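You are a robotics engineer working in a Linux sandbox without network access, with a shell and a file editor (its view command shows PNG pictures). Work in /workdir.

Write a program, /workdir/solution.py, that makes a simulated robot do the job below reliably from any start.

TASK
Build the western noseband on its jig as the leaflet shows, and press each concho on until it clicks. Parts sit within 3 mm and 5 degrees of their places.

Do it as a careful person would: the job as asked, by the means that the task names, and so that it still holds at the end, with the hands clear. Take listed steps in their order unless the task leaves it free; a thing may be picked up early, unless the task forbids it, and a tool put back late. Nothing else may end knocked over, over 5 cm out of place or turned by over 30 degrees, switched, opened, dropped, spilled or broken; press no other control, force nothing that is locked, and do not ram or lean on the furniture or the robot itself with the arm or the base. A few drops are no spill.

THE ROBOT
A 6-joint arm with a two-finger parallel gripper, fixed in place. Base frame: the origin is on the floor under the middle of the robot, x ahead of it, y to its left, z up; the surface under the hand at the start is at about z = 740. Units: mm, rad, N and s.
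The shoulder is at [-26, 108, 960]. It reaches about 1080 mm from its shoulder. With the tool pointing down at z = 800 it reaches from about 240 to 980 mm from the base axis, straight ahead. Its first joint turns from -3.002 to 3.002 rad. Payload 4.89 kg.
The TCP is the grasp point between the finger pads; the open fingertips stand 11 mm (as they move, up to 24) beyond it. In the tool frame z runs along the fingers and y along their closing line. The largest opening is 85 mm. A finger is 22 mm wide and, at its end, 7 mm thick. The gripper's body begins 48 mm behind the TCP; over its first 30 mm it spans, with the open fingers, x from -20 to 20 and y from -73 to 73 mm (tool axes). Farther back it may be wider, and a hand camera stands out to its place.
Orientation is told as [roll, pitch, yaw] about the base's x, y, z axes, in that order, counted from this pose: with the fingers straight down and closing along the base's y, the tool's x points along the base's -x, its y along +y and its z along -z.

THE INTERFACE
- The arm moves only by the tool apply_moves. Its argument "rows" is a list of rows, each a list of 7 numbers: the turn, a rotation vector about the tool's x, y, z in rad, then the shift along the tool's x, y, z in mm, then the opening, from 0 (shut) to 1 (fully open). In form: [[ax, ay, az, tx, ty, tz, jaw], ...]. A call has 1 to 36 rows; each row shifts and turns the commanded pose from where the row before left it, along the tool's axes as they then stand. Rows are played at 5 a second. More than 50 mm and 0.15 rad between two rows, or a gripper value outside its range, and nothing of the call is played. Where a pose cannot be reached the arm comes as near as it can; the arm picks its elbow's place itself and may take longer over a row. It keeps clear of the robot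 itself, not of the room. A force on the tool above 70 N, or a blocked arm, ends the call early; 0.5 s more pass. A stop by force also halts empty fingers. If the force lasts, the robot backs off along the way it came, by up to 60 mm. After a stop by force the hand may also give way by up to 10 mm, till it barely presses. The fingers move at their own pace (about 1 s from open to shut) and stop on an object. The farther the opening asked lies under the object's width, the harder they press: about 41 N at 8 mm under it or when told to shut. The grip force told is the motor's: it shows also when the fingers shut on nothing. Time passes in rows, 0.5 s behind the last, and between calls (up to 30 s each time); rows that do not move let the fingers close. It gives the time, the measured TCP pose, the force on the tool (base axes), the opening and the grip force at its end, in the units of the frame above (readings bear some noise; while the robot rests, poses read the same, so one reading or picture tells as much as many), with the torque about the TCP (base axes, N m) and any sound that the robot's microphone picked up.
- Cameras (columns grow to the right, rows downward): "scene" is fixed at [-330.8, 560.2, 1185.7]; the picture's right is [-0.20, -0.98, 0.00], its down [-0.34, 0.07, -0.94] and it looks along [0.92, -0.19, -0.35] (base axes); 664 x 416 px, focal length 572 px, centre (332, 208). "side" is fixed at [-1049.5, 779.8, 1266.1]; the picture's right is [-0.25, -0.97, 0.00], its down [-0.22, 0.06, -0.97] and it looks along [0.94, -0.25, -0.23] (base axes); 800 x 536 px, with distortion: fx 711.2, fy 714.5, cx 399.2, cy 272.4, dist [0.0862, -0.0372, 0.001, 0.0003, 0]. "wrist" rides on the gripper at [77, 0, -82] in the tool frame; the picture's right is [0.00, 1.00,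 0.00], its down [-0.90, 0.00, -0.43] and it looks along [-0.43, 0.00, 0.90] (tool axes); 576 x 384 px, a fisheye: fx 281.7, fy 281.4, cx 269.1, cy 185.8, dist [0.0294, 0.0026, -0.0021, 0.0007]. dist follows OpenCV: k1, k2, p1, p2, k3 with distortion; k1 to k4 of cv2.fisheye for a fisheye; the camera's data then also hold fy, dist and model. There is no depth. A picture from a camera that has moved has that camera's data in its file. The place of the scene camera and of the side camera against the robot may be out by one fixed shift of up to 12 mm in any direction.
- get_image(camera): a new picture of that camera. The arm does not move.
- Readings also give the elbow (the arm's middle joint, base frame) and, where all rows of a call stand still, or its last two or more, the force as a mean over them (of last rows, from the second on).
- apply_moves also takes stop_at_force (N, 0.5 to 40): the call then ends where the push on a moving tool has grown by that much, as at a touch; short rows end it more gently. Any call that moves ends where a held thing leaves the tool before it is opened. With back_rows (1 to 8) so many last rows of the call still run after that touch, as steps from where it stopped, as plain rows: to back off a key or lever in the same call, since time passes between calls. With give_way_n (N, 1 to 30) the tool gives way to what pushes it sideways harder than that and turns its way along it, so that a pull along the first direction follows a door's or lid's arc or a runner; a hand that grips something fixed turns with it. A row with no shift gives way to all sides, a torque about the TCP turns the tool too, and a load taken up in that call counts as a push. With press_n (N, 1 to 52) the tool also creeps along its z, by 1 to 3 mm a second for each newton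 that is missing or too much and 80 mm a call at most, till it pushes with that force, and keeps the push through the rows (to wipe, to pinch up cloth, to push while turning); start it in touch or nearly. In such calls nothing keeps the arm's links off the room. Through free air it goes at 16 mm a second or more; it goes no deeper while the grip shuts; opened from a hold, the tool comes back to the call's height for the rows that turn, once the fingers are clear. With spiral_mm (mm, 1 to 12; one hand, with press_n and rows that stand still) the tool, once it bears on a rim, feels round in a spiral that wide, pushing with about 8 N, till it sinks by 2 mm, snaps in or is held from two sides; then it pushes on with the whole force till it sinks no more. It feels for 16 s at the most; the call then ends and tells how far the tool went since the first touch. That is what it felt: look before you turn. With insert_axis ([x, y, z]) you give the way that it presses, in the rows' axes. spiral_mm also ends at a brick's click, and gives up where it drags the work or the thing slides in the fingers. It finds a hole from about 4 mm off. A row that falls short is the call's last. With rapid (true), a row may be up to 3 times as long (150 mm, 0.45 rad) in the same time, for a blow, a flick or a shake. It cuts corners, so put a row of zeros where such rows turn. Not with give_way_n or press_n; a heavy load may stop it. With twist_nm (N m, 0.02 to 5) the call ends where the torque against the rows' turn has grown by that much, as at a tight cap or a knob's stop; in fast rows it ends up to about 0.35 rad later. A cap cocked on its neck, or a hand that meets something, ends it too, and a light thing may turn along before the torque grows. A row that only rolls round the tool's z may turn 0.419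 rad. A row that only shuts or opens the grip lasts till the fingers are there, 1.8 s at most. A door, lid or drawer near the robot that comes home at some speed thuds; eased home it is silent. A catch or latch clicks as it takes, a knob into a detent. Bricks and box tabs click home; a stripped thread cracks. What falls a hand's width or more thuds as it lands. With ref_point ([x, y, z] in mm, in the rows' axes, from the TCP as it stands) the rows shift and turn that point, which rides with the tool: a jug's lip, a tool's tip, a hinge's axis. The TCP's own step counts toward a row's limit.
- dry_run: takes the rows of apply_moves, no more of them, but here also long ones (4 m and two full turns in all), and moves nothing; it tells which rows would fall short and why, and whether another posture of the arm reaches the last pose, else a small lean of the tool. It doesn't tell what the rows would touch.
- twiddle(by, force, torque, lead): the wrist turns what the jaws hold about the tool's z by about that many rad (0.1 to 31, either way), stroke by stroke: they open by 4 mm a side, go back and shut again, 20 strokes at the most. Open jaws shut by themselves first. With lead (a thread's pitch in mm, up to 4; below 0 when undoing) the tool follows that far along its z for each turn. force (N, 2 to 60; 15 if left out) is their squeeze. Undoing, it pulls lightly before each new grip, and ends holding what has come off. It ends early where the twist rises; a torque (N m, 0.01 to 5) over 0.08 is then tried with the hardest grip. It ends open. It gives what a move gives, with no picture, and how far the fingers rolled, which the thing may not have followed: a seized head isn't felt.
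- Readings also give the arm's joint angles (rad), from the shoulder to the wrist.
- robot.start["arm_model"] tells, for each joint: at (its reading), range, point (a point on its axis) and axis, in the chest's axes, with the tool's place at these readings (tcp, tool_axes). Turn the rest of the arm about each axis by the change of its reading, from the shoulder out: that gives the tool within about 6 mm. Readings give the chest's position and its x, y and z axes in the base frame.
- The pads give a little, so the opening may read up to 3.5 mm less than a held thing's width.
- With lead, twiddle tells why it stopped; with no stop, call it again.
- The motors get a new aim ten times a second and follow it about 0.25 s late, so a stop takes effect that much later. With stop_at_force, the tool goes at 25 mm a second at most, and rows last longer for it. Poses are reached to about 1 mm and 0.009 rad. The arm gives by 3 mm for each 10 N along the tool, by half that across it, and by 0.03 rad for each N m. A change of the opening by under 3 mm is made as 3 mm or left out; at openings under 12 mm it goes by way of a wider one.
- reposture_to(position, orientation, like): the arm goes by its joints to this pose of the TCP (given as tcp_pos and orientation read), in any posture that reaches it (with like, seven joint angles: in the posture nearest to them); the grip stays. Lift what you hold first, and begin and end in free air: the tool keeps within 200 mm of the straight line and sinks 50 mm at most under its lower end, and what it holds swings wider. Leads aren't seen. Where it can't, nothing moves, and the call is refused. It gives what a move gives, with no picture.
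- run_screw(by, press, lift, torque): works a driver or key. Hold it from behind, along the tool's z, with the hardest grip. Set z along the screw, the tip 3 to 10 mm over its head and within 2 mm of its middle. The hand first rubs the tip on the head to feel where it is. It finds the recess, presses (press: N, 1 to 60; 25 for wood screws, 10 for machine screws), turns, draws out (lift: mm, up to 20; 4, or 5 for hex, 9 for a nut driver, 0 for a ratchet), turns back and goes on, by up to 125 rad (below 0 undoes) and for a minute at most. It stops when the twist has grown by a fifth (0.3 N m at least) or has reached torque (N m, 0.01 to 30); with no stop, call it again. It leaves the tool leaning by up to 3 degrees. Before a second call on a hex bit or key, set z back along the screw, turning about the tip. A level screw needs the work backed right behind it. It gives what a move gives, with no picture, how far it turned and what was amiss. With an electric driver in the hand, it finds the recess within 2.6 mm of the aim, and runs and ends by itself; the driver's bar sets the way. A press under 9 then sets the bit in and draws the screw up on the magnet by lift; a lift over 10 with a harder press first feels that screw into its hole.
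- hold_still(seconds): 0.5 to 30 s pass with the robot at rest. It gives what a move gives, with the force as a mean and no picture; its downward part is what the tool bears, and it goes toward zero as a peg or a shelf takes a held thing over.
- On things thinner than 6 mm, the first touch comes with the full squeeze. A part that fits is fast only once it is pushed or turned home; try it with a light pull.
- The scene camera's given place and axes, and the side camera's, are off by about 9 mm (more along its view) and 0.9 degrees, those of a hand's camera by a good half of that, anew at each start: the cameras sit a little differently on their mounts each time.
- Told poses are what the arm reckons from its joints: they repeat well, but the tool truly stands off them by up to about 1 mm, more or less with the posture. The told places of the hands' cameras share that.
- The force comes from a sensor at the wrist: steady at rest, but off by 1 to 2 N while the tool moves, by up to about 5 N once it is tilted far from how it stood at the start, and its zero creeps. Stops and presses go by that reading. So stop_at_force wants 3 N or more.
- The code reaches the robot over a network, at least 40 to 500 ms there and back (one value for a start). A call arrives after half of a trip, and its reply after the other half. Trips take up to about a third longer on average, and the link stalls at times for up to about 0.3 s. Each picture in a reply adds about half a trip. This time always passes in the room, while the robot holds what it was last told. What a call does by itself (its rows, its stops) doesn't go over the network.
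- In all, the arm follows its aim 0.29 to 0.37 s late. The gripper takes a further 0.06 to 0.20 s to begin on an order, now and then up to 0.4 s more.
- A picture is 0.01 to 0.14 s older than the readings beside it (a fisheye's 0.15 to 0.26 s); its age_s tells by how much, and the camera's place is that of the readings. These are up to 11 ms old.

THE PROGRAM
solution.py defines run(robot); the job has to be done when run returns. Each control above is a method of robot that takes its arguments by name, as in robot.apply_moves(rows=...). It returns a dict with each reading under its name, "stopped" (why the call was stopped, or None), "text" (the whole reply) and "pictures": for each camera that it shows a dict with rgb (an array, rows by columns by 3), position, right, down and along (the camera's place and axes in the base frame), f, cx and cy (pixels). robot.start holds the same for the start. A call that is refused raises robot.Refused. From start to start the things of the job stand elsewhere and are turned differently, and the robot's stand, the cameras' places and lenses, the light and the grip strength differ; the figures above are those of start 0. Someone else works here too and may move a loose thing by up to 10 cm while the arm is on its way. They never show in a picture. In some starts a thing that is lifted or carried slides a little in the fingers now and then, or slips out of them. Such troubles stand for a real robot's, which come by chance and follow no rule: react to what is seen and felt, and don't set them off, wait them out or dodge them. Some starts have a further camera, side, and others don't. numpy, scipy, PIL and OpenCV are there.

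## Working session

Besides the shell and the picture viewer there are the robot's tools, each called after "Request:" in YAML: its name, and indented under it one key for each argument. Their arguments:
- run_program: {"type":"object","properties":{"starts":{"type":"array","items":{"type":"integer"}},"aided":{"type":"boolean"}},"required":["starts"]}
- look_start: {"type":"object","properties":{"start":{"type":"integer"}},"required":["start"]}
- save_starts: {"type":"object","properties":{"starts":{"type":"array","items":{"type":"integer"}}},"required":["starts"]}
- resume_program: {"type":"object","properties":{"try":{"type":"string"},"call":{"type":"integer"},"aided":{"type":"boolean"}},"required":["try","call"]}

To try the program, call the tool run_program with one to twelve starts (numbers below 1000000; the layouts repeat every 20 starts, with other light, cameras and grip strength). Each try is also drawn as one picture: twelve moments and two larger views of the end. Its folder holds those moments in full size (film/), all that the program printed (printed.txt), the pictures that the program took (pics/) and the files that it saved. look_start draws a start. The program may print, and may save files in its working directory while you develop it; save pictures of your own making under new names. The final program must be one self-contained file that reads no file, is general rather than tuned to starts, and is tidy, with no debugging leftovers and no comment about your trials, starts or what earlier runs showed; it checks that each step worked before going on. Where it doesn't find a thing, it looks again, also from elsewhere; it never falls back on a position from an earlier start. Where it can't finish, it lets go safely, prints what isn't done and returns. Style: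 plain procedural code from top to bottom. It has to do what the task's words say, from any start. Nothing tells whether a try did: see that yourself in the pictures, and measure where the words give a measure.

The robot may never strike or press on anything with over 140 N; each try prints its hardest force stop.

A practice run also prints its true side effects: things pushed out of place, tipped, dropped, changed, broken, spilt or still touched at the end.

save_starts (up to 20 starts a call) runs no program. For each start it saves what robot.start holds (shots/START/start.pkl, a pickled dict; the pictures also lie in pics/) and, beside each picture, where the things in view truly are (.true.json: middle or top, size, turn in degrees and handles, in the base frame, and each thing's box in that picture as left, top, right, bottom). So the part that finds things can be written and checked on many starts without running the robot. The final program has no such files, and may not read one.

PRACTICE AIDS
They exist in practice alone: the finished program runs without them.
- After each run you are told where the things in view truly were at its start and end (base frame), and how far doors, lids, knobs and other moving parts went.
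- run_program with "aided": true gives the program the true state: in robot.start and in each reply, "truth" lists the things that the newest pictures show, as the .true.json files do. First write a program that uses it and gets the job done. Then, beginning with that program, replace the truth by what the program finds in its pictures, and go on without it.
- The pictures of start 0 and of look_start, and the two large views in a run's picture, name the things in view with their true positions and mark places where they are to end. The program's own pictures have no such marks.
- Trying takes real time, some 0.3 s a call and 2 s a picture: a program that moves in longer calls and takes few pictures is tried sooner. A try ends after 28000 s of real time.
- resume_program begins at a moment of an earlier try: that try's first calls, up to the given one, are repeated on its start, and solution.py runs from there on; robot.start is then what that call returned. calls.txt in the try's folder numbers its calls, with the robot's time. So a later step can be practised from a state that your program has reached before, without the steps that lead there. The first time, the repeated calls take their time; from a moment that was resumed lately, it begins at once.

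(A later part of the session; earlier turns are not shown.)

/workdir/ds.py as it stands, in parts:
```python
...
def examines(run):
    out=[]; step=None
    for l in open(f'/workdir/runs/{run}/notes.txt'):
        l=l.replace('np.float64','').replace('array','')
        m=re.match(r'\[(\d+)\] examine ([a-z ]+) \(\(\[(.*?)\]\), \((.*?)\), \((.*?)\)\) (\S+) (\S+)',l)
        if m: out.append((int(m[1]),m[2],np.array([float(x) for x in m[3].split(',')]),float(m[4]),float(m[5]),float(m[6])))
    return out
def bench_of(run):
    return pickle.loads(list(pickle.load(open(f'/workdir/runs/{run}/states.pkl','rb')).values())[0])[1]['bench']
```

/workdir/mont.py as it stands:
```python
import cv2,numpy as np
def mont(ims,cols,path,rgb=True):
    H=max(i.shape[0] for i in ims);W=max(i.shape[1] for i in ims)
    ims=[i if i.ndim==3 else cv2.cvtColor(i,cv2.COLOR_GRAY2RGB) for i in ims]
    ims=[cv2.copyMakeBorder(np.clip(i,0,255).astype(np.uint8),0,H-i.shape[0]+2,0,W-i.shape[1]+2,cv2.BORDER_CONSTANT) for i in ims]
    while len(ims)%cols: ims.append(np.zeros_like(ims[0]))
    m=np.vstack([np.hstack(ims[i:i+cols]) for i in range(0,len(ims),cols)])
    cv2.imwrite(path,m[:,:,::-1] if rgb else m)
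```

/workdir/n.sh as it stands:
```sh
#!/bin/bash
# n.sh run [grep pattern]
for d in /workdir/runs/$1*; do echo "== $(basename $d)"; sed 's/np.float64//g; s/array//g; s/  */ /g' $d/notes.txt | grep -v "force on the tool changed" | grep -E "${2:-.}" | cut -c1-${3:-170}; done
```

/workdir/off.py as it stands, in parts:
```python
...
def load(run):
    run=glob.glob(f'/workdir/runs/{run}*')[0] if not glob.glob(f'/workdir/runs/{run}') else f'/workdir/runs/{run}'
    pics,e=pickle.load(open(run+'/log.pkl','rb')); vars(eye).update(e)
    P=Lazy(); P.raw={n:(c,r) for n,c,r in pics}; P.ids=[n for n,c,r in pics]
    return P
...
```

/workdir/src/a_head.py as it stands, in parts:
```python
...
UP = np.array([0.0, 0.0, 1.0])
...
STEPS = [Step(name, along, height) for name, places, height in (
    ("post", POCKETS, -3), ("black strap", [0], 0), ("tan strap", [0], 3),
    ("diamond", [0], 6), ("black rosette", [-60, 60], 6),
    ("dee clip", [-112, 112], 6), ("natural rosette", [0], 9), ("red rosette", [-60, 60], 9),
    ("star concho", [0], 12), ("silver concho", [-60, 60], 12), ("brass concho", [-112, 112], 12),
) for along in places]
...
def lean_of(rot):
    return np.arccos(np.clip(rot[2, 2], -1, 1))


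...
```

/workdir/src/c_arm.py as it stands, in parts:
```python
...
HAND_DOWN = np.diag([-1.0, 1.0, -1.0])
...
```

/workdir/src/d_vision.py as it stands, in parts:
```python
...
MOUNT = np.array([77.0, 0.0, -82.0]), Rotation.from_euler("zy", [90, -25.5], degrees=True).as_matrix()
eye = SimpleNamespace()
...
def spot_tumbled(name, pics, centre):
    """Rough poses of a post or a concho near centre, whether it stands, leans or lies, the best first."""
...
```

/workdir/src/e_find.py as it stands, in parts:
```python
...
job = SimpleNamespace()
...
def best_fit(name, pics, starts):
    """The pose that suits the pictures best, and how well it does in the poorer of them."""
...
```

```bash
cd /workdir && cat src/e_find.py
```

```text
# ---------------------------------------------------------------- finding the jig and the parts

WORK_CENTRE, WORK_REACH = (560.0, 420.0), 520.0
# The yaw, counted from straight away from the base, at which the wrist stays high when the hand lies low.
LOW_YAW = -1.8
job = SimpleNamespace()


def travel(position, rot=None, opening=None, rest=2):
    """Rises clear of everything on the bench, then goes to a place."""
    if arm.position[2] < job.bench + 66:
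        move(np.r_[arm.position[:2], job.bench + 70], step=20)
    move(position, rot, opening, rest=rest)


def look_at(point, yaw, height, opening=None):
    """A picture with the tool at a height over the bench, as nearly above a point as the arm reaches."""
    excess = max(0, apart(point, arm.pivot) - 930 + height / 4)
    travel(np.r_[point[:2], job.bench + height] - excess * flat(heading(point)), pointing(yaw), opening)
    return look()


def sweep(turn=0.0):
    """Pictures of the whole work area from well above it."""
    return [look_at(np.r_[arm.pivot, 0] + radius * flat(bearing), bearing, 200)
            for radius, bearings in ((560, (72, 50, 28, 6)), (780, (8, 26, 44, 62)))
            for bearing in np.radians(bearings) + turn]


def spot_jig(pics):
    found = spot("jig", pics, np.r_[WORK_CENTRE, job.bench + JIG_HEIGHT], WORK_REACH)
    return found[0][1] if found and found[0][0] > 0.55 else None


def calibrate(rough):
    """Finds how the hand camera really sits by looking at the jig from several sides. Returns the jig's pose, or None."""
    views = []
    for turn, pitch, distance in ((0, 0, 150), (-90, 0, 130), (-90, 20, 70), (0, -20, 80), (0, 25, 70),
                                  (90, 0, 80), (90, 0, 140)):
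        rot = pointing(heading(rough[0]) + np.radians(turn), np.radians(pitch))
        move(rough[0] - distance * rot[:, 2], rot, rest=2)
        pic = look()
        seen, support = fit_pose([pic], EMPTY_JIG, rough, [9, 9, 8, 0.015, 0.015, 0.04])
        if support[0] < 0.5:
            return None
        pixels, normals, shown = edges_in(pic, EMPTY_JIG, seen)
        shown &= sample(clear_view(pic), pixels[None])[0] > 0
        views.append((pic, EMPTY_JIG[shown, 0], pixels[shown], normals[shown]))
    jig_at = lambda guess: shifted(rough, np.r_[guess[:3], 0, 0, guess[3]])

    def misses(guess):
        position, rot = jig_at(guess)
        return np.concatenate([((project(pic, position + points @ rot.T, guess[4:]) - pixels) * normals).sum(1)
                               for pic, points, pixels, normals in views])

    guess = least_squares(misses, np.r_[0, 0, 0, 0, eye.error], x_scale="jac", loss="soft_l1").x
    pics = [view[0] for view in views]
    outline_at = lambda pic, change: edges_in(pic, EMPTY_JIG, jig_at(guess + change), (guess + change)[4:])
    change, support = match_edges(pics, [clear_view(pic) for pic in pics], outline_at,
                                  [1.5, 1.5, 1.5, 0.005, 1.5, 1.5, 1.5, 0.008, 0.008, 0.008])
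    note("calibration", np.std(misses(guess)), (guess + change)[4:7], support)
    if support.min() < 0.6:
        return None
    eye.error = (guess + change)[4:]
    return jig_at(guess + change)


def find_front():
    """Turns the jig's frame so that its y axis points away from the side that bears the label."""
    position, rot = job.jig
    rot = rot if rot[:, 1] @ flat(heading(position)) > 0 else rot @ turn_z(np.pi)
    pic = look_at(position - 70 * rot[:, 1], yaw_of(rot) + np.pi / 2, 85)
    along, down = np.meshgrid(np.arange(-120, 121, 1), np.arange(-13, -6))
    level = sample(pic.rgb.mean(2), project(pic, position + np.stack([along, 0 * along - 52, down], -1) @ rot.T))
    lettering = np.abs(level[:, 3:] - level[:, :-3]).mean(0)
    contrast = lettering[abs(along[0, 3:]) < 35].mean() / lettering[abs(along[0, 3:]) > 60].mean()
    note("front", contrast)
    job.jig = position, rot if contrast > 2 else rot @ turn_z(np.pi)


def survey():
    """Looks over the bench, calibrates the camera and finds the jig."""
    for turn in (0.0, 0.1, -0.1, 0.0):
        job.pics, job.leads = sweep(turn), {}
        balance_white(job.pics)
        rough = spot_jig(job.pics)
        job.jig = rough and calibrate(rough)
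        if job.jig:
            job.bench = job.jig[0][2] - JIG_HEIGHT
            find_front()
            return
    raise Trouble("the jig was not found")


def jig_is_still(pic):
    jig, support = fit_pose([pic], PARTS["jig"].edges, job.jig, [1.5, 1.5, 0, 0, 0, 0.008])
    shift, turn = relative(jig, job.jig)
    note("jig", shift, np.degrees(yaw_of(turn)), support)
    return support[0] > 0.55 and abs(shift[0]) < 1.5 and abs(shift[1]) + 112 * abs(yaw_of(turn)) < 1.0


def find_jig_again():
    for turn in (None, 0.0, 0.1):
        across = nearest_yaw(yaw_of(job.jig[1]) + np.pi / 2, np.pi, heading(job.jig[0]))
        pics = [look_at(job.jig[0] + shift * flat(across), across, 200) for shift in (-50, 50)] if turn is None else sweep(turn)
        rough = spot_jig(pics)
        if rough:
            rough = rough[0], turn_z(nearest_yaw(yaw_of(rough[1]), np.pi, yaw_of(job.jig[1])))
            pics = [look_at(rough[0] + shift * rough[1][:, 0], across, 130) for shift in (-70, 70)]
            jig, support = fit_pose(pics, PARTS["jig"].edges, rough, [4, 4, 0, 0, 0, 0.04])
            note("jig again", jig[0], np.degrees(yaw_of(jig[1])), support)
            if support.min() > 0.55:
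                job.jig = jig
                return
    raise Trouble("the jig was moved and not found again")


def seat_of(step):
    outward = np.pi if step.name == "dee clip" and step.along < 0 else 0
    return compose(job.jig, (np.array([step.along, 0.0, step.height]), turn_z(outward)))


def is_built_in(name, position):
    """Whether what shows at a place is a part of like colour that already sits on the jig, away from the seat being filled."""
    return any(PARTS[step.name].colour == PARTS[name].colour and apart(seat_of(step)[0], position) < 9
               for step in job.done if step.along != job.step.along)


def candidates(name, pics, centre, reach, on_ground=True):
    """Rough poses of the loose parts of a kind that show in pictures taken from well above."""
    shape = PARTS[name]
    centre = np.r_[centre[:2], job.bench + (BOARD if name == "post" else STAND) + shape.height]
    found = spot(name, pics, centre, reach, on_ground)
    if shape.across is None and len(pics) > 1:
        found += [hit for pic in pics for hit in spot(name, [pic], centre, reach, on_ground)]
    kept = []
    for score, pose in sorted(found, key=lambda hit: -hit[0]):
        if all(apart(pose[0], other[0]) > shape.size + 8 for _, other in kept) and not is_built_in(name, pose[0]):
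            kept.append((score, pose))
    note("candidates", name, [(round(float(s), 2), *p[0][:2].astype(int).tolist()) for s, p in kept[:9]])
    return [pose for score, pose in kept[:9] if score > 0.45 * kept[0][0]]


def guesses(name, pics, rough):
    """Poses from which to start fitting a part that should lie level near a rough pose."""
    shape = PARTS[name]
    poses, top = [rough], rough[0] + shape.height * UP
    for _ in range(2):
        hits = [spot(name, [pic], top, 22, on_ground=False)[:1] for pic in pics]
        if not all(hits):
            break
        top = triangulate(pics, [hit[0][1][0] + shape.height * UP for hit in hits])
        poses[1:] = [(top - shape.height * UP, max(hits, key=lambda hit: hit[0][0])[0][1][1] if shape.across else rough[1])]
    return poses


def best_fit(name, pics, starts):
    """The pose that suits the pictures best, and how well it does in the poorer of them."""
    shape = PARTS[name]
    turn = 0.06 if shape.across else shape.period / 6
    twists = np.arange(3) * shape.period / 3 if shape.period and not shape.across else [0]
    fits = []
    for position, rot in starts:
        for lean in (0.0, min(0.12, 8 / shape.size)) if abs(rot[2, 2]) > 0.999 else (0.12,):
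            for twist in twists:
                pose, support = fit_pose(pics, edges_of(name), (position, rot @ turn_z(twist)), [2, 2, 2, lean, lean, turn], rot)
                resting = lean == 0 or (name == "post" and abs(lean_of(pose[1]) - POST_LYING) < 0.1)
                fits.append((support.mean() + 0.08 * resting, support.min(), pose))
    _, support, pose = max(fits, key=lambda fit: fit[0], default=(0, 0, None))
    return pose, support


def locate(name, pics, rough):
    """The pose of a part that shows near a rough pose in two pictures, or None."""
    shape = PARTS[name]
    tumbled = lambda: spot_tumbled(name, pics, rough[0] + solids_of(name)[1] * rough[1][:, 2])
    pose, support = best_fit(name, pics, tumbled() if name == "post" else guesses(name, pics, rough))
    if support < 0.5 and "concho" in name:
        pose, support = best_fit(name, pics, [pose] + tumbled())
    elif support < 0.5 and name != "post":
        top = pose[0] + shape.height * pose[1][:, 2]
        rots = [tilted(lean / max(1, shape.size / 35), toward) @ turn_z(twist_of(pose[1]))
                for lean in (0.25, 0.55) for toward in np.arange(6) * np.pi / 3]
        pose, support = best_fit(name, pics, [pose] + [(top - shape.height * rot[:, 2], rot) for rot in rots])
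    colour = pose and max(colour_share(pic, name, pose) for pic in pics)
    note("examine", name, pose and (pose[0], round(np.degrees(twist_of(pose[1])), 1), round(np.degrees(lean_of(pose[1])), 1)), support, colour)
    if support < 0.42 or colour < 0.4 or pose[0][2] < job.bench - 4 or is_built_in(name, pose[0]):
        return None
    if name == "post":
        lookalike = guesses("brass concho", pics, (pose[0] + 6 * pose[1][:, 2] - 4 * UP, np.eye(3)))
        if best_fit("brass concho", pics, lookalike)[1] > max(support, 0.52):
            return None
    return pose


def beside(yaw, position):
    """A yaw that gives a second view of a place, on the side that is easier for the wrist."""
    return yaw + np.radians(75) * (1 if wrap(heading(position) - yaw) > 0 else -1)


def examine(name, rough, yaws):
    """Looks at a part closely along two yaws. Returns its pose, or None if it is not there."""
    shape = PARTS[name]
    height, opening = (130, FULL_OPEN) if shape.size > 100 else (72, max(50, shape.width + 30))
    return locate(name, [look_at(rough[0] - 35 * (name == "post") * flat(yaw), yaw, height, opening) for yaw in yaws], rough)


def leads_round(name, point):
    """Rough poses of a kind of part in new pictures of the surroundings of a point, the nearest first."""
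    pics = [look_at(point + shift * flat(heading(point)), heading(point), 190, FULL_OPEN) for shift in (-20, 60)]
    found = candidates(name, pics, point, 170, on_ground=apart(point, job.jig[0]) > 300)
    return sorted(found, key=lambda pose: apart(pose[0], point))[:5]


def leads(name, near):
    """Rough poses worth a close look: those round a place or known from before, then from new looks all over."""
    if near is not None:
        yield from leads_round(name, near)
    for turn in (None, 0.0, 0.1, -0.1):
        if turn is not None:
            move(opening=FULL_OPEN)
            job.pics, job.leads = sweep(turn), {}
        if name not in job.leads:
            job.leads[name] = candidates(name, job.pics, WORK_CENTRE, WORK_REACH, on_ground=not turn)
            if name == "post":
                job.leads[name].sort(key=lambda pose: -heading(pose[0]))
        known = job.leads[name]
        known[:] = [rough for rough in known if turn or all(apart(rough[0], place) > 18 for place in job.emptied)]
        for rank in range(len(known)):
            rough = known.pop(0)
            yield rough
            if turn is None and rank == 0:
                yield from leads_round(name, rough[0])


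def find(step, near=None):
    """The pose of a loose part for a step."""
    for rough in leads(step.name, near):
        yaw = grip_yaw(step, rough)
        pose = examine(step.name, rough, (beside(yaw, rough[0]), yaw))
        if pose:
            job.emptied.append(pose[0])
            return pose
    raise Trouble(f"no {step.name} was found")


def clear_spot():
    """A place on a board or the bench where a part can be set down with the hand lying low beside it."""
    bearings = heading(job.jig[0]) + np.array([-0.3, 0.0, 0.3, 0.6])
    pics = [look_at(np.r_[arm.pivot, 0] + 620 * flat(bearing), bearing, 200, FULL_OPEN) for bearing in bearings]
    grid = level_grid(np.r_[job.jig[0][:2], job.bench + BOARD / 2], 500, 4.0)
    bench, wood, _ = plan_view(pics, ("bench", "wood"), grid) > 0.5
    room = lambda mask: 4 * cv2.distanceTransform(cv2.medianBlur(mask.astype(np.uint8), 3), cv2.DIST_L2, 5)
    east, north = np.moveaxis(grid[..., :2] - arm.pivot, -1, 0)
    back = np.arctan2(north, east) + LOW_YAW + np.pi
    cells = (grid[..., :2] - grid[0, 0, :2]) / 4
    under_hand = [sample(room(bench | wood), cells + far / 4 * np.dstack([np.cos(back), np.sin(back)])) for far in (60, 100, 140)]
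    score = np.minimum(np.maximum(room(bench), room(wood)), np.min(under_hand, 0) + 10 + 15 * wood)
    score[abs(np.hypot(east, north) - 600) > 90] = 0
    index = np.unravel_index(score.argmax(), score.shape)
    note("clear spot", grid[index], score[index], wood[index])
    return np.r_[grid[index][:2], job.bench + BOARD * wood[index]]
```

```bash
cd /workdir && ls runs | tail -12; cat show.py; ./n.sh 017_start44 . 200 | sed -n 1,120p
```

```text
013_start0
014_start0
015_start42
015_start43
015_start45
016_start42
016_start43
016_start56
017_start43
017_start44
017_start47
017_start50
# show.py run ids... [h=half] [z=zoom] [c=cols]
from off import *
o=dict(a.split('=') for a in sys.argv[2:] if '=' in a); P=load(sys.argv[1])
ids=[P.ids[int(a)] if a[0]=='-' else min(P.ids,key=lambda i:abs(i-int(a))) for a in sys.argv[2:] if '=' not in a]
mont([overlay(P[i],half=float(o.get('h',0)),zoom=float(o.get('z',.7))) for i in ids],int(o.get('c',min(3,len(ids)))),'/workdir/v/a.png')
== 017_start44
[30] calibration 0.17 [-3.86 0.27 2.2 ] [0.94 0.91 0.94 0.91 0.89 0.93 0.92]
[32] front 1.06
[32] ---- Step(name='post', along=-112, height=-3)
[32] candidates post [(0.87, 664, 221), (0.85, 710, 82), (0.8, 360, 514), (0.79, 210, 672), (0.76, 278, 592), (0.7, 160, 586), (0.64, 252, 497), (0.31, 678, 212)]
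[36] examine post (([160.28, 596.09, 748.69]), (7.6), (110.1)) 0.59 0.99
[44] clear spot [487.18 426.29 745.47] 58.27 False
[50] gripped post [147.53 583.31 764.38] o[0.0, 0.002, 0.801] F[-0.4, 1.0, 0.8] w4.8/27.3 [147.65 583.16 764.57] None
[56] felt 21.49 [-0.1, 1.6, 1.8]
[57] felt 20.29 [-0.6, 0.9, 2.8]
[57] stand [-0.06 0.23 5.29] [-0.6, 0.9, 2.8]
[65] examine post (([487.97, 424.93, 741.03]), (0.0), (0.0)) 0.70 1.00
[71] gripped post [492.08 428.79 775.49] o[0.005, 0.002, 0.784] F[-1.1, 1.8, 0.9] w4.8/26.6 [491.52 428.45 775.36] None
[75] jig [-0.07 -0.13 0. ] 0.01 [0.89]
[75] in hand 0 [-0.04 0.06 -0.05] [ 0.01 0.08 -0. ] [0.61 0.61 0.64]
[77] felt 4.95 [-0.8, 0.8, 2.0]
[77] down [ 0.04 -0.17 0.05]
[83] resync [ 0.52 -0.48 -0.31] 0.01
[83] examine post (([525.48, 294.94, 757.72]), (0.0), (0.0)) 0.62 1.00
[83] seated? [ 0.25 -0.51 -0.24] 0.00 0.00
[83] ---- Step(name='post', along=-60, height=-3)
[87] resync [ 1.31 1.45 -1.61] 0.01
[87] examine post (([210.62, 672.26, 749.93]), (0.0), (0.0)) 0.70 1.00
[91] gripped post [211.58 676.78 781.58] o[0.0, 0.002, 1.353] F[-0.2, 1.5, 0.5] w4.8/27.4 [211.71 677.14 781.82] None
[95] resync [0.8 0.99 2.84] 0.01
[95] jig [ 0.46 -0.09 0. ] -0.01 [0.95]
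[95] in hand 0 [0.16 0. 0.01] [ 0. 0.01 -0. ] [0.46 0.45 0.59]
[100] felt 4.97 [-0.7, 0.7, 1.2]
[100] down [ 0.41 -0.38 0.03]
[106] examine post (([557.89, 335.25, 757.7 ]), (0.0), (0.0)) 0.62 1.00
[106] seated? [-0.03 -0.46 -0.27] 0.00 0.00
[106] ---- Step(name='post', along=0, height=-3)
[108] resync [-1.37 -1.9 -2.32] 0.01
[110] examine post (([278.04, 592.66, 749.68]), (0.0), (0.0)) 0.72 1.00
[116] gripped post [279.1 597.17 781.07] o[0.005, -0.004, 1.216] F[-0.8, 1.8, 1.4] w4.8/27.5 [279.76 597.35 781.58] None
[120] jig [ 0. -0.04 0. ] -0.06 [0.98]
[120] in hand 0 [ 0.15 0.04 -0.01] [0. 0.1 0. ] [0.64 0.64 0.67]
[125] felt 4.49 [-0.1, 1.7, 1.5]
[125] down [-0.25 0.5 0.51]
[131] examine post (([595.06, 382.69, 758.25]), (0.0), (0.0)) 0.62 1.00
[131] seated? [0.23 0.34 0.28] 0.00 0.00
[131] ---- Step(name='post', along=60, height=-3)
[135] examine post (([255.23, 505.41, 748.85]), (6.6), (111.1)) 0.62 1.00
[143] clear spot [487.18 426.29 745.47] 58.27 False
[148] gripped post [242.54 492.62 764.48] o[-0.002, 0.004, 0.785] F[-0.4, 0.7, 0.8] w4.8/27.8 [242.37 492.57 764.5 ] None
[154] felt 35.12 [0.4, 1.7, 0.6]
[155] felt 33.62 [0.0, 2.7, 3.2]
[155] stand [ 0.38 0.99 18.62] [0.0, 2.7, 3.2]
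[163] examine post (([491.98, 417.01, 750.9 ]), (-19.4), (111.9)) 0.57 1.00
[168] gripped post [502.4 402.32 766.52] o[0.003, 0.002, 2.192] F[-1.1, 0.3, 1.6] w4.8/27.4 [502.61 402.17 766.31] None
[174] felt 35.62 [0.4, 1.1, 1.3]
[175] felt 34.72 [0.4, 0.5, 2.5]
[175] stand [ 0.37 -0.11 19.72] [0.4, 0.5, 2.5]
[183] examine post (([491.78, 416.45, 751.14]), (4.1), (111.3)) 0.61 1.00
[187] gripped post [501.82 401.74 766.78] o[0.005, -0.002, 2.15] F[-1.3, -0.2, 1.4] w4.8/26.8 [501.7 401.18 766.71] None
[193] felt 36.16 [0.6, 1.3, 1.2]
[194] felt 35.26 [-0.9, 0.9, 4.1]
[194] stand [-0.24 0.58 20.26] [-0.9, 0.9, 4.1]
[202] examine post (([493.51, 418.18, 751.16]), (-19.4), (113.2)) 0.60 1.00
[205] felt 2.34 [-0.3, 0.7, 2.5]
[207] gripped post [504.17 403.68 766.09] o[0.007, -0.002, 2.199] F[0.5, -0.2, 0.8] w4.8/27.8 [504.27 403.25 766.46] 2.34
[212] resync [0.08 0.8 0.39] 0.01
[213] felt 35.55 [0.2, 0.9, 1.2]
[214] felt 34.95 [-0.5, 1.2, 3.3]
[214] stand [ 0.41 0.74 19.95] [-0.5, 1.2, 3.3]
[222] examine post (([485.93, 428.42, 740.65]), (0.0), (0.0)) 0.70 1.00
[227] gripped post [489.81 431.64 775.82] o[-0.002, 0.002, 0.789] F[-1.2, 0.3, 0.4] w4.8/27.3 [489.46 431.97 775.36] None
[231] jig [0. 0.15 0. ] -0.04 [0.97]
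[231] in hand 0 [-0. 0.05 -0.03] [0.01 0.09 0. ] [0.67 0.67 0.7 ]
[236] felt 4.48 [-0.4, 0.5, 2.2]
[236] down [-0.1 -0.12 0.52]
[242] examine post (([632.61, 428.72, 758.43]), (0.0), (0.0)) 0.62 1.00
[242] seated? [-0.36 -0.02 0.46] 0.00 0.00
[242] ---- Step(name='post', along=112, height=-3)
[246] examine post (([359.76, 514.52, 750.04]), (0.0), (0.0)) 0.76 1.00
[250] gripped post [362.51 518.6 781.61] o[0.0, 0.004, 1.044] F[-0.4, 0.8, 0.9] w4.8/27.4 [362.28 518.84 781.94] None
[254] jig [-0.06 -0.31 0. ] -0.04 [0.97]
[254] in hand 0 [ 0.04 0.04 -0.02] [ 0.01 0.04 -0. ] [0.62 0.63 0.64]
[259] felt 5.53 [0.0, -0.1, 1.5]
[259] down [ 0.27 0.21 -0.53]
[265] resync [-0.38 -0.42 -0.26] 0.01
[265] examine post (([665.07, 469.56, 758.81]), (0.0), (0.0)) 0.62 1.00
[265] seated? [-0.2 0.31 0.84] 0.00 0.00
[269] jig [ 0.33 -0.11 0. ] 0.07 [0.92]
[269] post check -112 [0.62] 1.00
[269] post check -60 [0.58] 1.00
[269] post check 0 [0.65] 1.00
[269] post check 60 [0.66] 1.00
[269] post check 112 [0.71] 1.00
[269] ---- Step(name='black strap', along=0, height=0)
[269] candidates black strap [(0.91, 411, 730), (0.46, 472, 188), (0.44, 244, 419), (0.44, 77, 802), (0.4, 130, 934), (0.36, 381, 298), (0.36, 138, 517), (0.32, 559, 74), (0.3, 40, 620)]
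[273] examine black strap (([411.76, 729.87, 759.89]), (134.9), (0.0)) 0.77 1.00
[278] gripped black strap [411.55 730.2 772.48] o[-0.005, 0.002, 2.349] F[-0.4, -1.2, 1.4] w74.0/29.4 [411.76 729.87 772.38] None
[285] resync [-2.55 -0.04 0.7 ] 0.00
[285] jig [0. 0.06 0. ] -0.01 [0.95]
[285] in hand 0 [ 0.21 0.37 -0.11] [-0.05 0.13 -0. ] [0.88 0.87 0.88]
[290] felt 7.18 [-1.0, 0.9, 0.5]
[290] down [-0.09 0.27 -2.19]
[296] examine black strap (([594.92, 382.64, 761.57]), (51.1), (0.0)) 0.78 1.00
[296] seated? [0.1 0.42 0.6 ] -0.05 0.00
[296] ---- Step(name='tan strap', along=0, height=3)
[296] candidates tan strap [(0.79, 838, 274)]
[300] examine tan strap (([839.27, 273.37, 761.05]), (134.9), (0.0)) 0.71 1.00
[306] gripped tan strap [839.62 273.31 775.35] o[0.0, -0.003, 2.36] F[-1.8, 0.0, 0.6] w70.7/29.5 [839.27 273.37 774.49] None
[313] jig [ 0.04 -0.07 0. ] -0.02 [0.92]
[313] in hand 0 [0.44 0.35 0.06] [-0.07 0.08 -0.12] [0.63 0.63 0.63]
[317] felt 6.59 [-0.6, 0.8, 1.5]
[317] down [-0.48 -0.22 -1.59]
[323] examine tan strap (([595.61, 383.18, 765.41]), (51.3), (0.0)) 0.61 0.99
[323] seated? [0.96 0.22 1.44] 0.12 0.00
[323] ---- Step(name='diamond', along=0, height=6)
[323] candidates diamond [(0.9, 777, 213)]
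[327] examine diamond (([778.32, 212.88, 759.41]), (135.0), (0.0)) 0.79 1.00
[332] gripped diamond [778.25 212.54 779.12] o[-0.005, 0.002, 1.676] F[0.1, 0.5, 0.8] w44.4/29.7 [778.32 212.88 778.78] None
[336] jig [ 0.11 -0.11 0. ] -0.02 [0.85]
[336] in hand 0 [ 0.89 0.1 -0.33] [-0.08 -0.57 0.84] [0.83 0.85 0.87]
[339] felt 7.14 [-0.6, 0.7, 2.0]
[339] down [-0.29 0.01 -2.14]
[345] examine diamond (([596.17, 382.39, 768.48]), (51.6), (0.0)) 0.69 1.00
[345] seated? [ 0.69 -0.71 1.51] 0.46 0.00
```

```bash
cd /workdir && python3 show.py 017_start44 55 59 152 157 z=0.9 c=2; ls runs/017_start44 runs/017_start44/film; sed -n 148,160p runs/017_start44/calls.txt | cut -c1-200
```

```text
runs/017_start44:
calls.txt
film
film.png
log.pkl
notes.txt
pics
printed.txt
solution.py
states.pkl

runs/017_start44/film:
00_0s.png
01_42s.png
02_105s.png
03_151s.png
04_214s.png
05_307s.png
06_470s.png
07_657s.png
08_818s.png
09_967s.png
10_1189s.png
11_1348s.png
148 305.3 s apply_moves
149 306.7 s apply_moves
150 308.4 s apply_moves
151 312.6 s apply_moves
152 315.9 s apply_moves
153 316.2 s get_image
154 318.1 s apply_moves
155 319.7 s apply_moves
156 321.5 s apply_moves
157 321.9 s get_image
158 324.0 s apply_moves
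159 327.4 s apply_moves
160 329.2 s apply_moves
```

View /workdir/v/a.png

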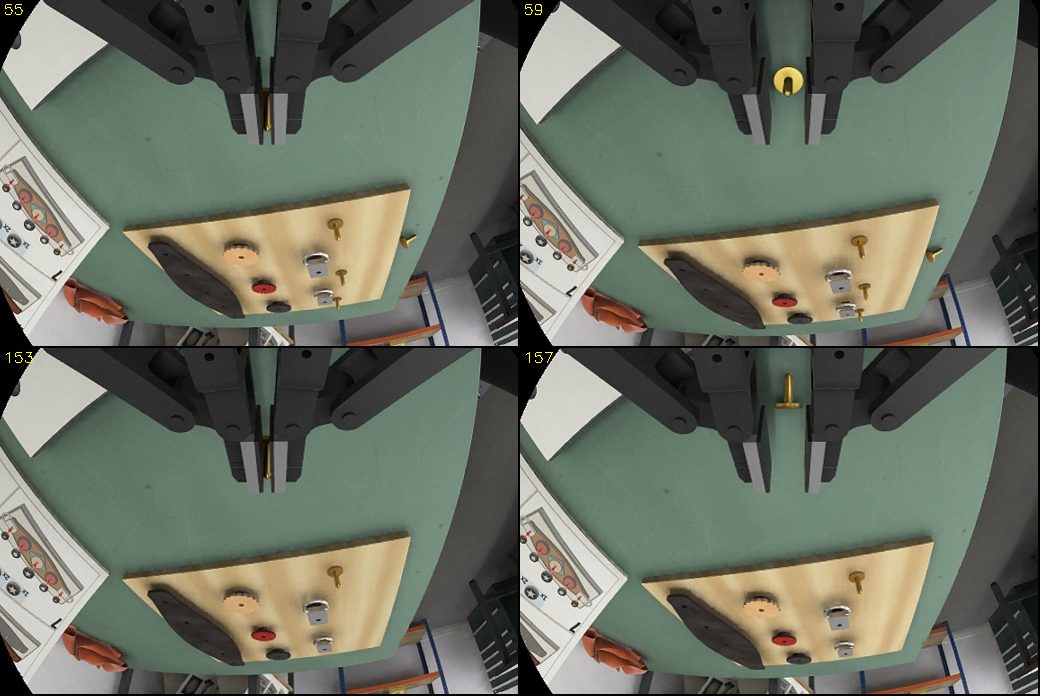

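```bash
cd /workdir && ./n.sh 017_start50 . 200 | awk -F'[][]' '$2>=160 && $2<=275'
```

```text
[163] gripped post [335.89 514.68 780.53] o[0.003, -0.002, 1.082] F[1.0, 0.4, 0.8] w4.7/35.9 [335.49 514.33 781. ] None
[167] jig [ 0.16 -0.17 0. ] -0.05 [0.94]
[167] in hand 0 [-0.36 -0.01 -0.03] [-0. -0. -0.] [0.64 0.66 0.65]
[170] felt 4.54 [0.1, 0.9, 0.8]
[170] down [-0.42 -0.21 0.46]
[176] examine post (([568.84, 321.26, 760.46]), (-0.4), (24.7)) 0.44 0.80
[176] seated? [-0.33 0.78 2.79] 0.00 24.65
[182] gripped post [559.6 324.8 791.37] o[-0.263, -0.342, 0.609] F[1.2, 1.1, 2.3] w4.7/35.7 [559.44 325.02 791.12] None
[186] jig [0.08 0.03 0. ] -0.01 [0.95]
[186] in hand 0 [-0.66 -0.03 -0.12] [-0. 0.07 -0. ] [0.57 0.59 0.61]
[191] felt 8.33 [0.9, 0.7, 1.4]
[192] felt 8.33 [0.8, 0.7, 1.3]
[192] down [-0.78 0.35 -3.32]
[195] jig [0.03 0.22 0. ] -0.03 [0.93]
[195] in hand 0 [-0.63 -0.03 -0.12] [-0. 0.06 0. ] [0.55 0.58 0.58]
[200] felt 8.25 [0.9, 0.7, 1.4]
[201] felt 8.25 [0.9, 0.5, 1.5]
[201] down [-0.93 -0.28 -3.25]
[203] felt 8.25 [1.2, 0.7, 1.8]
[204] felt 8.25 [1.4, 0.6, 2.0]
[204] down [ 1.09 -0.3 -3.25]
[208] felt 8.15 [1.1, 0.4, 1.4]
[209] felt 8.15 [1.0, 0.2, 1.4]
[209] down [-1.54 -0.07 -3.15]
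[212] jig [0.06 0.16 0. ] -0.04 [0.94]
[212] in hand 0 [-0.63 -0.04 -0.11] [-0. 0.05 -0. ] [0.56 0.57 0.57]
[214] felt 8.51 [0.7, 1.0, 1.3]
[215] felt 8.51 [1.1, 1.0, 2.0]
[215] down [-0.47 0.89 -3.51]
[220] felt 8.33 [0.9, 1.0, 1.5]
[221] felt 8.33 [0.9, 0.8, 1.4]
[221] down [ 0.13 -0.63 -3.32]
[226] felt 8.03 [0.9, 0.2, 0.4]
[227] felt 8.03 [0.7, 0.4, 1.1]
[227] down [ 2.3 -0.32 -3.03]
[232] felt 8.31 [0.7, 0.6, 1.4]
[233] felt 8.31 [0.3, -0.1, 1.7]
[233] down [-2.27 -0.01 -3.31]
[233] MISHAP the part does not go onto its seat
[236] felt 9.92 [0.8, 0.9, 0.4]
[243] candidates post [(0.71, 708, 178), (0.68, 411, 447), (0.52, 570, 321)]
[247] examine post (([567.96, 321.33, 757.67]), (0.0), (0.0)) 0.58 0.98
[247] seated? [0.21 0.09 0. ] 0.00 0.00
[247] ---- Step(name='post', along=112, height=-3)
[251] resync [0.05 0.79 1.44] 0.01
[251] examine post (([411.52, 446.64, 749.83]), (0.0), (0.0)) 0.62 1.00
[255] gripped post [414.25 450.93 781.74] o[0.0, -0.003, 0.908] F[0.2, 0.3, 1.3] w4.7/36.4 [414.61 450.57 781.72] None
[259] jig [-0.45 -0.01 0. ] -0.04 [0.9]
[259] in hand 0 [ 0.15 -0.02 0.08] [-0. -0.13 0. ] [0.62 0.63 0.68]
[264] felt 5.27 [0.8, 1.3, 0.8]
[264] down [ 0.26 0.17 -0.27]
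[270] examine post (([533.91, 283.23, 760.06]), (0.8), (23.6)) 0.39 0.81
[274] candidates post [(0.53, 534, 283), (0.41, 703, 180)]
```

```bash
cd /workdir && ./n.sh 017_start50 . 200 | awk -F'[][]' '$2>=270 && $2<=320'; cat off.py ds.py; python3 show.py 017_start50 174 176 268 270 h=60 z=4 c=2
```

```text
[270] examine post (([533.91, 283.23, 760.06]), (0.8), (23.6)) 0.39 0.81
[274] candidates post [(0.53, 534, 283), (0.41, 703, 180)]
[276] resync [-0.23 0.13 0.17] 0.01
[278] examine post (([532.88, 282.97, 757.79]), (0.0), (0.0)) 0.61 0.98
[278] seated? [ 0.2 -0.06 0.11] 0.00 0.00
[282] jig [0.04 0.16 0. ] 0.11 [0.82]
[282] post check -112 [0.68] 0.91
[282] post check -60 [0.64] 0.94
[282] post check 0 [0.62] 0.94
[282] post check 60 [0.76] 0.97
[282] post check 112 [0.66] 0.95
[282] ---- Step(name='black strap', along=0, height=0)
[282] candidates black strap [(0.9, 483, 662), (0.47, 479, 180), (0.44, 225, 442), (0.41, 142, 734), (0.35, 331, 347), (0.34, 570, 66), (0.32, 119, 536), (0.32, 180, 874), (0.25, 400, 775)]
[286] examine black strap (([483.71, 660.13, 758.49]), (135.0), (0.0)) 0.76 1.00
[290] gripped black strap [483.3 660.1 772.15] o[-0.004, -0.006, 2.358] F[1.0, 0.6, 1.1] w74.2/38.0 [483.71 660.13 770.99] None
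[297] jig [-0. -0.09 0. ] -0.01 [0.84]
[297] in hand 0 [-0.19 0.08 -0.52] [-0.02 0.19 -0.03] [0.83 0.83 0.83]
[302] felt 6.42 [0.9, 0.1, 1.2]
[302] down [ 0.14 0.24 -1.42]
[308] examine black strap (([608.69, 365.81, 760.28]), (-132.5), (0.0)) 0.83 1.00
[308] seated? [-0.09 0.3 -0.39] -0.19 0.00
[308] ---- Step(name='tan strap', along=0, height=3)
[308] candidates tan strap [(0.77, 887, 237)]
[312] examine tan strap (([883.46, 238.8 , 758.15]), (136.9), (0.0)) 0.64 1.00
[317] gripped tan strap [883.51 238.83 771.47] o[-0.002, -0.007, 2.386] F[0.7, 0.2, 0.4] w70.9/38.6 [883.46 238.8 771.58] None
import pickle,sys,time,glob
from mont import mont
exec(''.join(open(f).read() for f in sorted(glob.glob('/workdir/src/*.py'))))
np.set_printoptions(linewidth=200,suppress=True,precision=2)
def note(*a): print(*[f"{x:.2f}" if isinstance(x,(float,np.floating)) else x for x in a])
_a=np.radians(25.5)
eye.mount=(np.array([77,0,-82.]),np.array([[0,-np.cos(_a),-np.sin(_a)],[1,0,0],[0,-np.sin(_a),np.cos(_a)]]))
class Lazy(dict):
    def __missing__(s,n):
        c,r=s.raw[n]; c=dict(c); c['rgb']=cv2.imdecode(c['rgb'],1)
        p=read_picture(c,r['gripper_width']); p.name=n; p.raw=c['rgb']; p.r=r; s[n]=p; return p
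def load(run):
    run=glob.glob(f'/workdir/runs/{run}*')[0] if not glob.glob(f'/workdir/runs/{run}') else f'/workdir/runs/{run}'
    pics,e=pickle.load(open(run+'/log.pkl','rb')); vars(eye).update(e)
    P=Lazy(); P.raw={n:(c,r) for n,c,r in pics}; P.ids=[n for n,c,r in pics]
    return P
def loadlog(run):
    out=[]
    for n,c,r in pickle.load(open(f'/workdir/runs/{run}/log.pkl','rb')):
        p=read_picture(c,r['gripper_width']); p.name=n; p.raw=c['rgb']; p.r=r; out.append(p)
    return out
def overlay(pic,edges=None,pose=None,half=None,zoom=3,at=None):
    im=cv2.resize(pic.raw,None,fx=zoom,fy=zoom,interpolation=cv2.INTER_CUBIC)
    if edges is not None:
        px,n,sh=edges_in(pic,edges,pose); m=clear_view(pic)
        sh&=map_coordinates(m,px.T[::-1],order=0)>0
        for p in px[sh]:
            x,y=((p+.5)*zoom-.5).round().astype(int); im[y:y+1+(zoom>2),x:x+1+(zoom>2)]=(0,255,0)
    if half:
        if at is None: at=pose[0] if pose is not None else tool_pose(pic)[0]+24*tool_pose(pic)[1][:,2]
        c=((project(pic,np.array(at,float))+.5)*zoom).astype(int); h=int(half*zoom); im=cv2.copyMakeBorder(im,h,h,h,h,0)[max(c[1],0):c[1]+2*h,max(c[0],0):c[0]+2*h]
    im=im[::-1,::-1].copy(); cv2.putText(im,str(pic.name),(3,14),0,.5,(255,255,0),1)
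    return im
COL=dict(bench=(60,120,70),wood=(170,140,90),natural=(255,150,200),tan=(200,80,0),red=(255,0,0),teal=(0,255,255),grey=(128,128,128),brass=(255,255,0),white=(255,255,255),black=(0,0,0))
def labels(pic):
    colour_map(pic,'red'); m=pic.colours; im=np.zeros_like(pic.raw)
    for k,c in COL.items(): im[m[k]]=c
    v=clear_view(pic)==0; im[v]=(pic.raw[v]*.7+[0,0,70]).astype(np.uint8)
    return im[::-1,::-1]
from off import *
import re
def examines(run):
    out=[]; step=None
    for l in open(f'/workdir/runs/{run}/notes.txt'):
        l=l.replace('np.float64','').replace('array','')
        m=re.match(r'\[(\d+)\] examine ([a-z ]+) \(\(\[(.*?)\]\), \((.*?)\), \((.*?)\)\) (\S+) (\S+)',l)
        if m: out.append((int(m[1]),m[2],np.array([float(x) for x in m[3].split(',')]),float(m[4]),float(m[5]),float(m[6])))
    return out
def bench_of(run):
    return pickle.loads(list(pickle.load(open(f'/workdir/runs/{run}/states.pkl','rb')).values())[0])[1]['bench']
```

View /workdir/v/a.png

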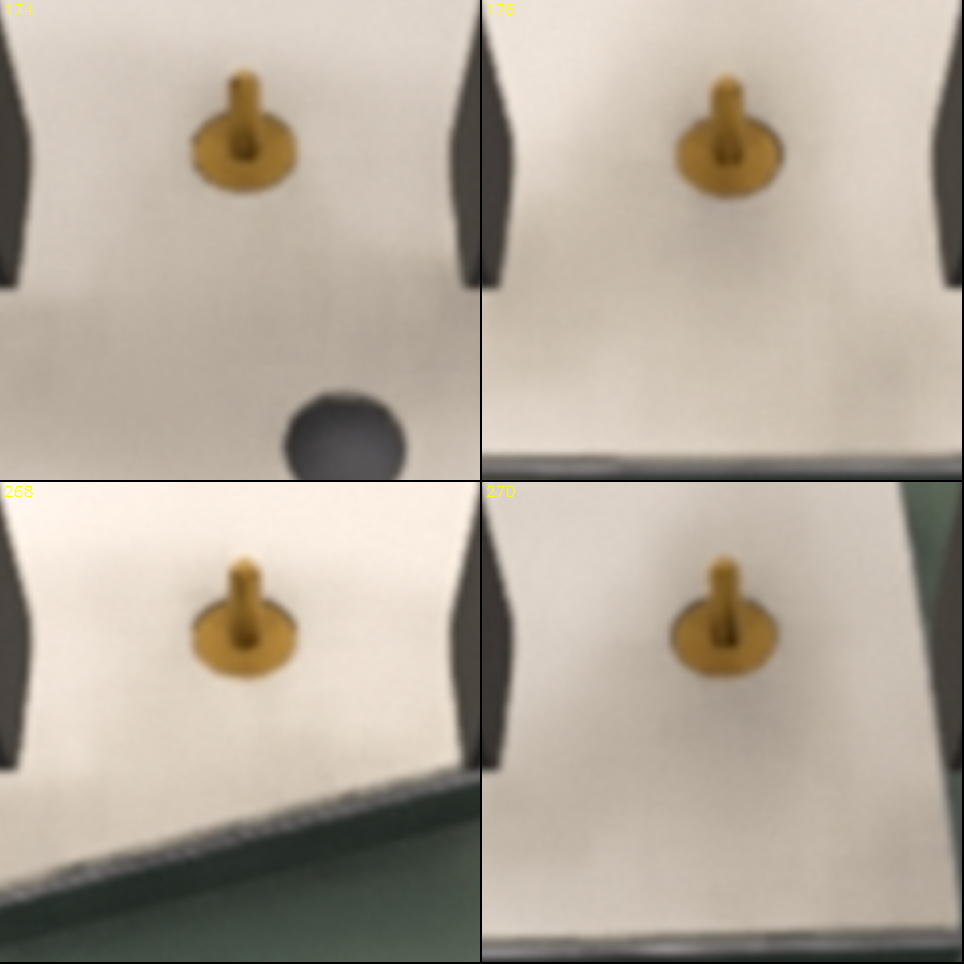

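```bash
cd /workdir && cat > t20.py <<'EOF'
from ds import *
import sys
run=sys.argv[1]
P=load(run); job.bench=bench_of(run); job.done=[]; job.step=STEPS[0]
import builtins
for call,name,pos,tw,lean,sup in examines(run):
    if name!='post': continue
    k=P.ids.index(call); pics=[P[P.ids[k-1]],P[call]]
    rough=(pos.copy(),np.eye(3))
    if lean>20 and lean<30: rough[0][2]-=2.8
    t=time.time()
    starts=spot_tumbled('post',pics,rough[0]+6*UP)
    out=[]
    for s in starts+[rough]:
        p,su=best_fit('post',pics,[s]); out.append((round(np.degrees(lean_of(s[1]))),np.round(s[0]-rough[0]).astype(int).tolist(),round(np.degrees(lean_of(p[1]))),round(float(su),2)))
    print(call,lean,sup,out)
EOF
python3 t20.py 017_start50
```

```text
36 0.0 0.63 [(0, [0, 0, 0], 0, 0.63), (43, [1, 0, 4], 34, 0.39), (23, [0, 0, 3], 20, 0.44), (0, [0, 0, 0], 0, 0.63)]
58 42.8 0.28 [(43, [0, 0, 3], 48, 0.24), (43, [0, -1, 3], 40, 0.36), (23, [-1, -1, 2], 24, 0.39), (0, [0, 0, 0], 0, 0.6)]
66 0.0 0.59 [(109, [-3, 0, 9], 114, 0.29), (23, [1, 0, 5], 24, 0.4), (43, [2, -1, 6], 45, 0.3), (0, [0, 0, -3], 0, 0.59), (0, [0, 0, 0], 0, 0.6)]
70 0.0 0.68 [(0, [0, 0, 1], 0, 0.69), (43, [1, 0, 4], 37, 0.31), (23, [1, 0, 1], 13, 0.41), (0, [0, 0, 0], 0, 0.69)]
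89 9.1 0.34 [(43, [3, -2, 3], 53, 0.24), (23, [2, -1, 2], 30, 0.35), (43, [2, -1, 4], 40, 0.32), (0, [0, 0, 0], 0, 0.6)]
97 0.0 0.62 [(23, [-2, 0, 4], 11, 0.36), (109, [-3, 0, 9], 111, 0.21), (23, [0, 0, 5], 25, 0.4), (0, [0, 0, 0], 0, 0.61)]
101 0.0 0.7 [(0, [0, 0, 1], 0, 0.7), (43, [2, 1, 2], 38, 0.47), (23, [1, 0, 1], 17, 0.53), (0, [0, 0, 0], 0, 0.69)]
120 17.1 0.36 [(23, [-2, 0, 3], 11, 0.3), (43, [-3, 0, 3], 40, 0.22), (23, [0, 0, 4], 29, 0.36), (0, [0, 0, 0], 0, 0.56)]
128 0.0 0.57 [(43, [-4, 0, 5], 43, 0.24), (23, [-2, 0, 4], 20, 0.37), (23, [0, 0, 5], 27, 0.42), (0, [0, 0, 0], 0, 0.59)]
132 36.0 0.68 [(43, [0, 1, 0], 37, 0.68), (23, [-1, -1, 0], 28, 0.55), (43, [0, 0, 1], 36, 0.68), (0, [-1, -1, 0], 0, 0.41), (0, [0, 0, 0], 0, 0.42)]
159 0.0 0.62 [(0, [0, 0, 1], 0, 0.62), (23, [0, 1, 3], 31, 0.4), (43, [2, 1, 3], 36, 0.39), (0, [0, 0, 0], 0, 0.62)]
176 24.7 0.44 [(43, [1, 1, 6], 43, 0.26), (23, [-1, 0, 6], 24, 0.42), (43, [0, 0, 6], 40, 0.31), (0, [0, 0, 0], 0, 0.62)]
247 0.0 0.58 [(43, [1, -2, 5], 47, 0.29), (43, [2, 1, 6], 43, 0.24), (43, [1, 0, 6], 46, 0.33), (0, [0, 0, 0], 0, 0.57)]
251 0.0 0.62 [(0, [0, 0, 0], 0, 0.62), (23, [1, 0, 1], 11, 0.45), (43, [1, 0, 3], 41, 0.33), (0, [0, 0, 0], 0, 0.62)]
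270 23.6 0.39 [(43, [0, -2, 6], 55, 0.25), (43, [1, 0, 6], 49, 0.23), (23, [0, -1, 4], 20, 0.41), (0, [0, 0, 0], 0, 0.6)]
278 0.0 0.61 [(23, [-2, 0, 4], 10, 0.37), (43, [1, -2, 5], 35, 0.27), (43, [1, 0, 6], 40, 0.35), (0, [0, 0, 0], 0, 0.61)]
```

```bash
cd /workdir && cat > t21.py <<'EOF'
from off import *
import os
errs=[]
for run in sorted(glob.glob('/workdir/runs/01[4-7]_*')):
    pics,e=pickle.load(open(run+'/log.pkl','rb'))
    E=[]
    for n,c,r in pics:
        axes=Rotation.from_matrix(np.stack([c["right"], c["down"], c["along"]], 1)).as_matrix()
        rot=axes@MOUNT[1].T
        l=lean_of(rot@HAND_DOWN)
        if l<0.04: E.append((n,l))
    E=np.array(E); print(os.path.basename(run),len(E),np.percentile(E[:,1],[50,90,99,100]).round(4)*1000, (E[:8,1]*1000).round(1))
EOF
python3 t21.py; ./n.sh 017 resync | wc -l; ./n.sh 017 resync | head -40
```

```text
014_start0 191 [3.4 5.4 7.7 9.2] [6.7 3.3 1.7 4.9 5.1 2.  4.3 3. ]
015_start42 18 [2.9 4.7 5.5 5.6] [2.4 4.4 4.4 5.6 4.1 3.4 1.6 1.3]
015_start43 23 [3.  4.6 7.1 7.2] [2.7 4.5 3.  2.5 4.  2.9 1.4 2.7]
015_start45 24 [3.5 5.6 6.3 6.3] [2.4 2.8 3.2 6.3 4.  5.7 3.9 2.6]
016_start42 125 [ 3.3  6.4  9.8 10.1] [2.4 3.  2.9 2.8 4.8 0.7 2.5 1.6]
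016_start43 58 [ 4.1  9.2 17.4 17.4] [2.7 4.5 3.  1.9 2.1 2.8 4.1 2.2]
016_start56 131 [22.8 27.2 38.5 39.4] [4.5 3.8 5.9 4.1 2.8 2.3 3.6 3.3]
017_start43 122 [ 3.9  7.6 11.3 15.5] [4.5 3.9 1.5 1.1 3.  1.3 1.5 3.6]
017_start44 140 [ 4.4  8.4 10.3 11.7] [4.7 4.5 1.7 4.9 1.7 2.9 1.5 2.9]
017_start47 131 [ 3.7  9.4 12.8 13.4] [1.4 3.3 1.1 3.1 0.9 1.7 2.9 2.9]
017_start50 156 [ 4.9  8.8 12.7 15.9] [3.4 2.6 3.  2.  2.1 3.4 5.  4.9]
44
== 017_start43
[192] resync [-0.92 1.62 -0.62] 0.01
[265] resync [0.77 0.1 1.08] 0.01
[274] resync [ 0.21 0.74 -0.73] 0.01
[311] resync [3.07 1.22 0.03] 0.01
[348] resync [ 0.57 2.37 -0.98] 0.01
[394] resync [ 0.02 -0.63 -0.37] 0.01
[465] resync [ 0.27 -0.14 -0.02] 0.01
== 017_start44
[83] resync [ 0.52 -0.48 -0.31] 0.01
[87] resync [ 1.31 1.45 -1.61] 0.01
[95] resync [0.8 0.99 2.84] 0.01
[108] resync [-1.37 -1.9 -2.32] 0.01
[212] resync [0.08 0.8 0.39] 0.01
[265] resync [-0.38 -0.42 -0.26] 0.01
[285] resync [-2.55 -0.04 0.7 ] 0.00
[347] resync [-2.54 -2.42 -0.99] 0.01
[370] resync [0.83 1.12 0.19] 0.01
[372] resync [ 0.64 -0.62 0.26] 0.01
[605] resync [-0.77 0.05 -1.47] 0.01
[630] resync [-0.91 -0.61 2.32] 0.01
== 017_start47
[85] resync [-0.39 -0.39 2.11] 0.01
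[131] resync [ 0.23 -2.45 0.68] 0.01
[180] resync [0.94 2.42 0.6 ] 0.01
[235] resync [ 2.37 2.24 -1.31] 0.01
[258] resync [-0.85 0.44 -0.22] 0.01
[352] resync [-0.87 0.16 -2.21] 0.01
[393] resync [ 0.58 -0.33 -0.26] 0.01
[397] resync [-1.25 -1.67 -1.19] 0.01
[414] resync [ 0.36 0.12 -0.72] 0.01
[456] resync [-1.45 -0.65 2.08] 0.01
[490] resync [-0.42 -0.04 -0.56] 0.01
[540] resync [ 2.57 0.64 -0.7 ] 0.00
== 017_start50
[140] resync [-1.15 -2.52 0.45] 0.01
[251] resync [0.05 0.79 1.44] 0.01
[276] resync [-0.23 0.13 0.17] 0.01
[421] resync [ 0.13 -0.92 0.39] 0.01
[453] resync [-0.04 0.06 -0.14] 0.01
```

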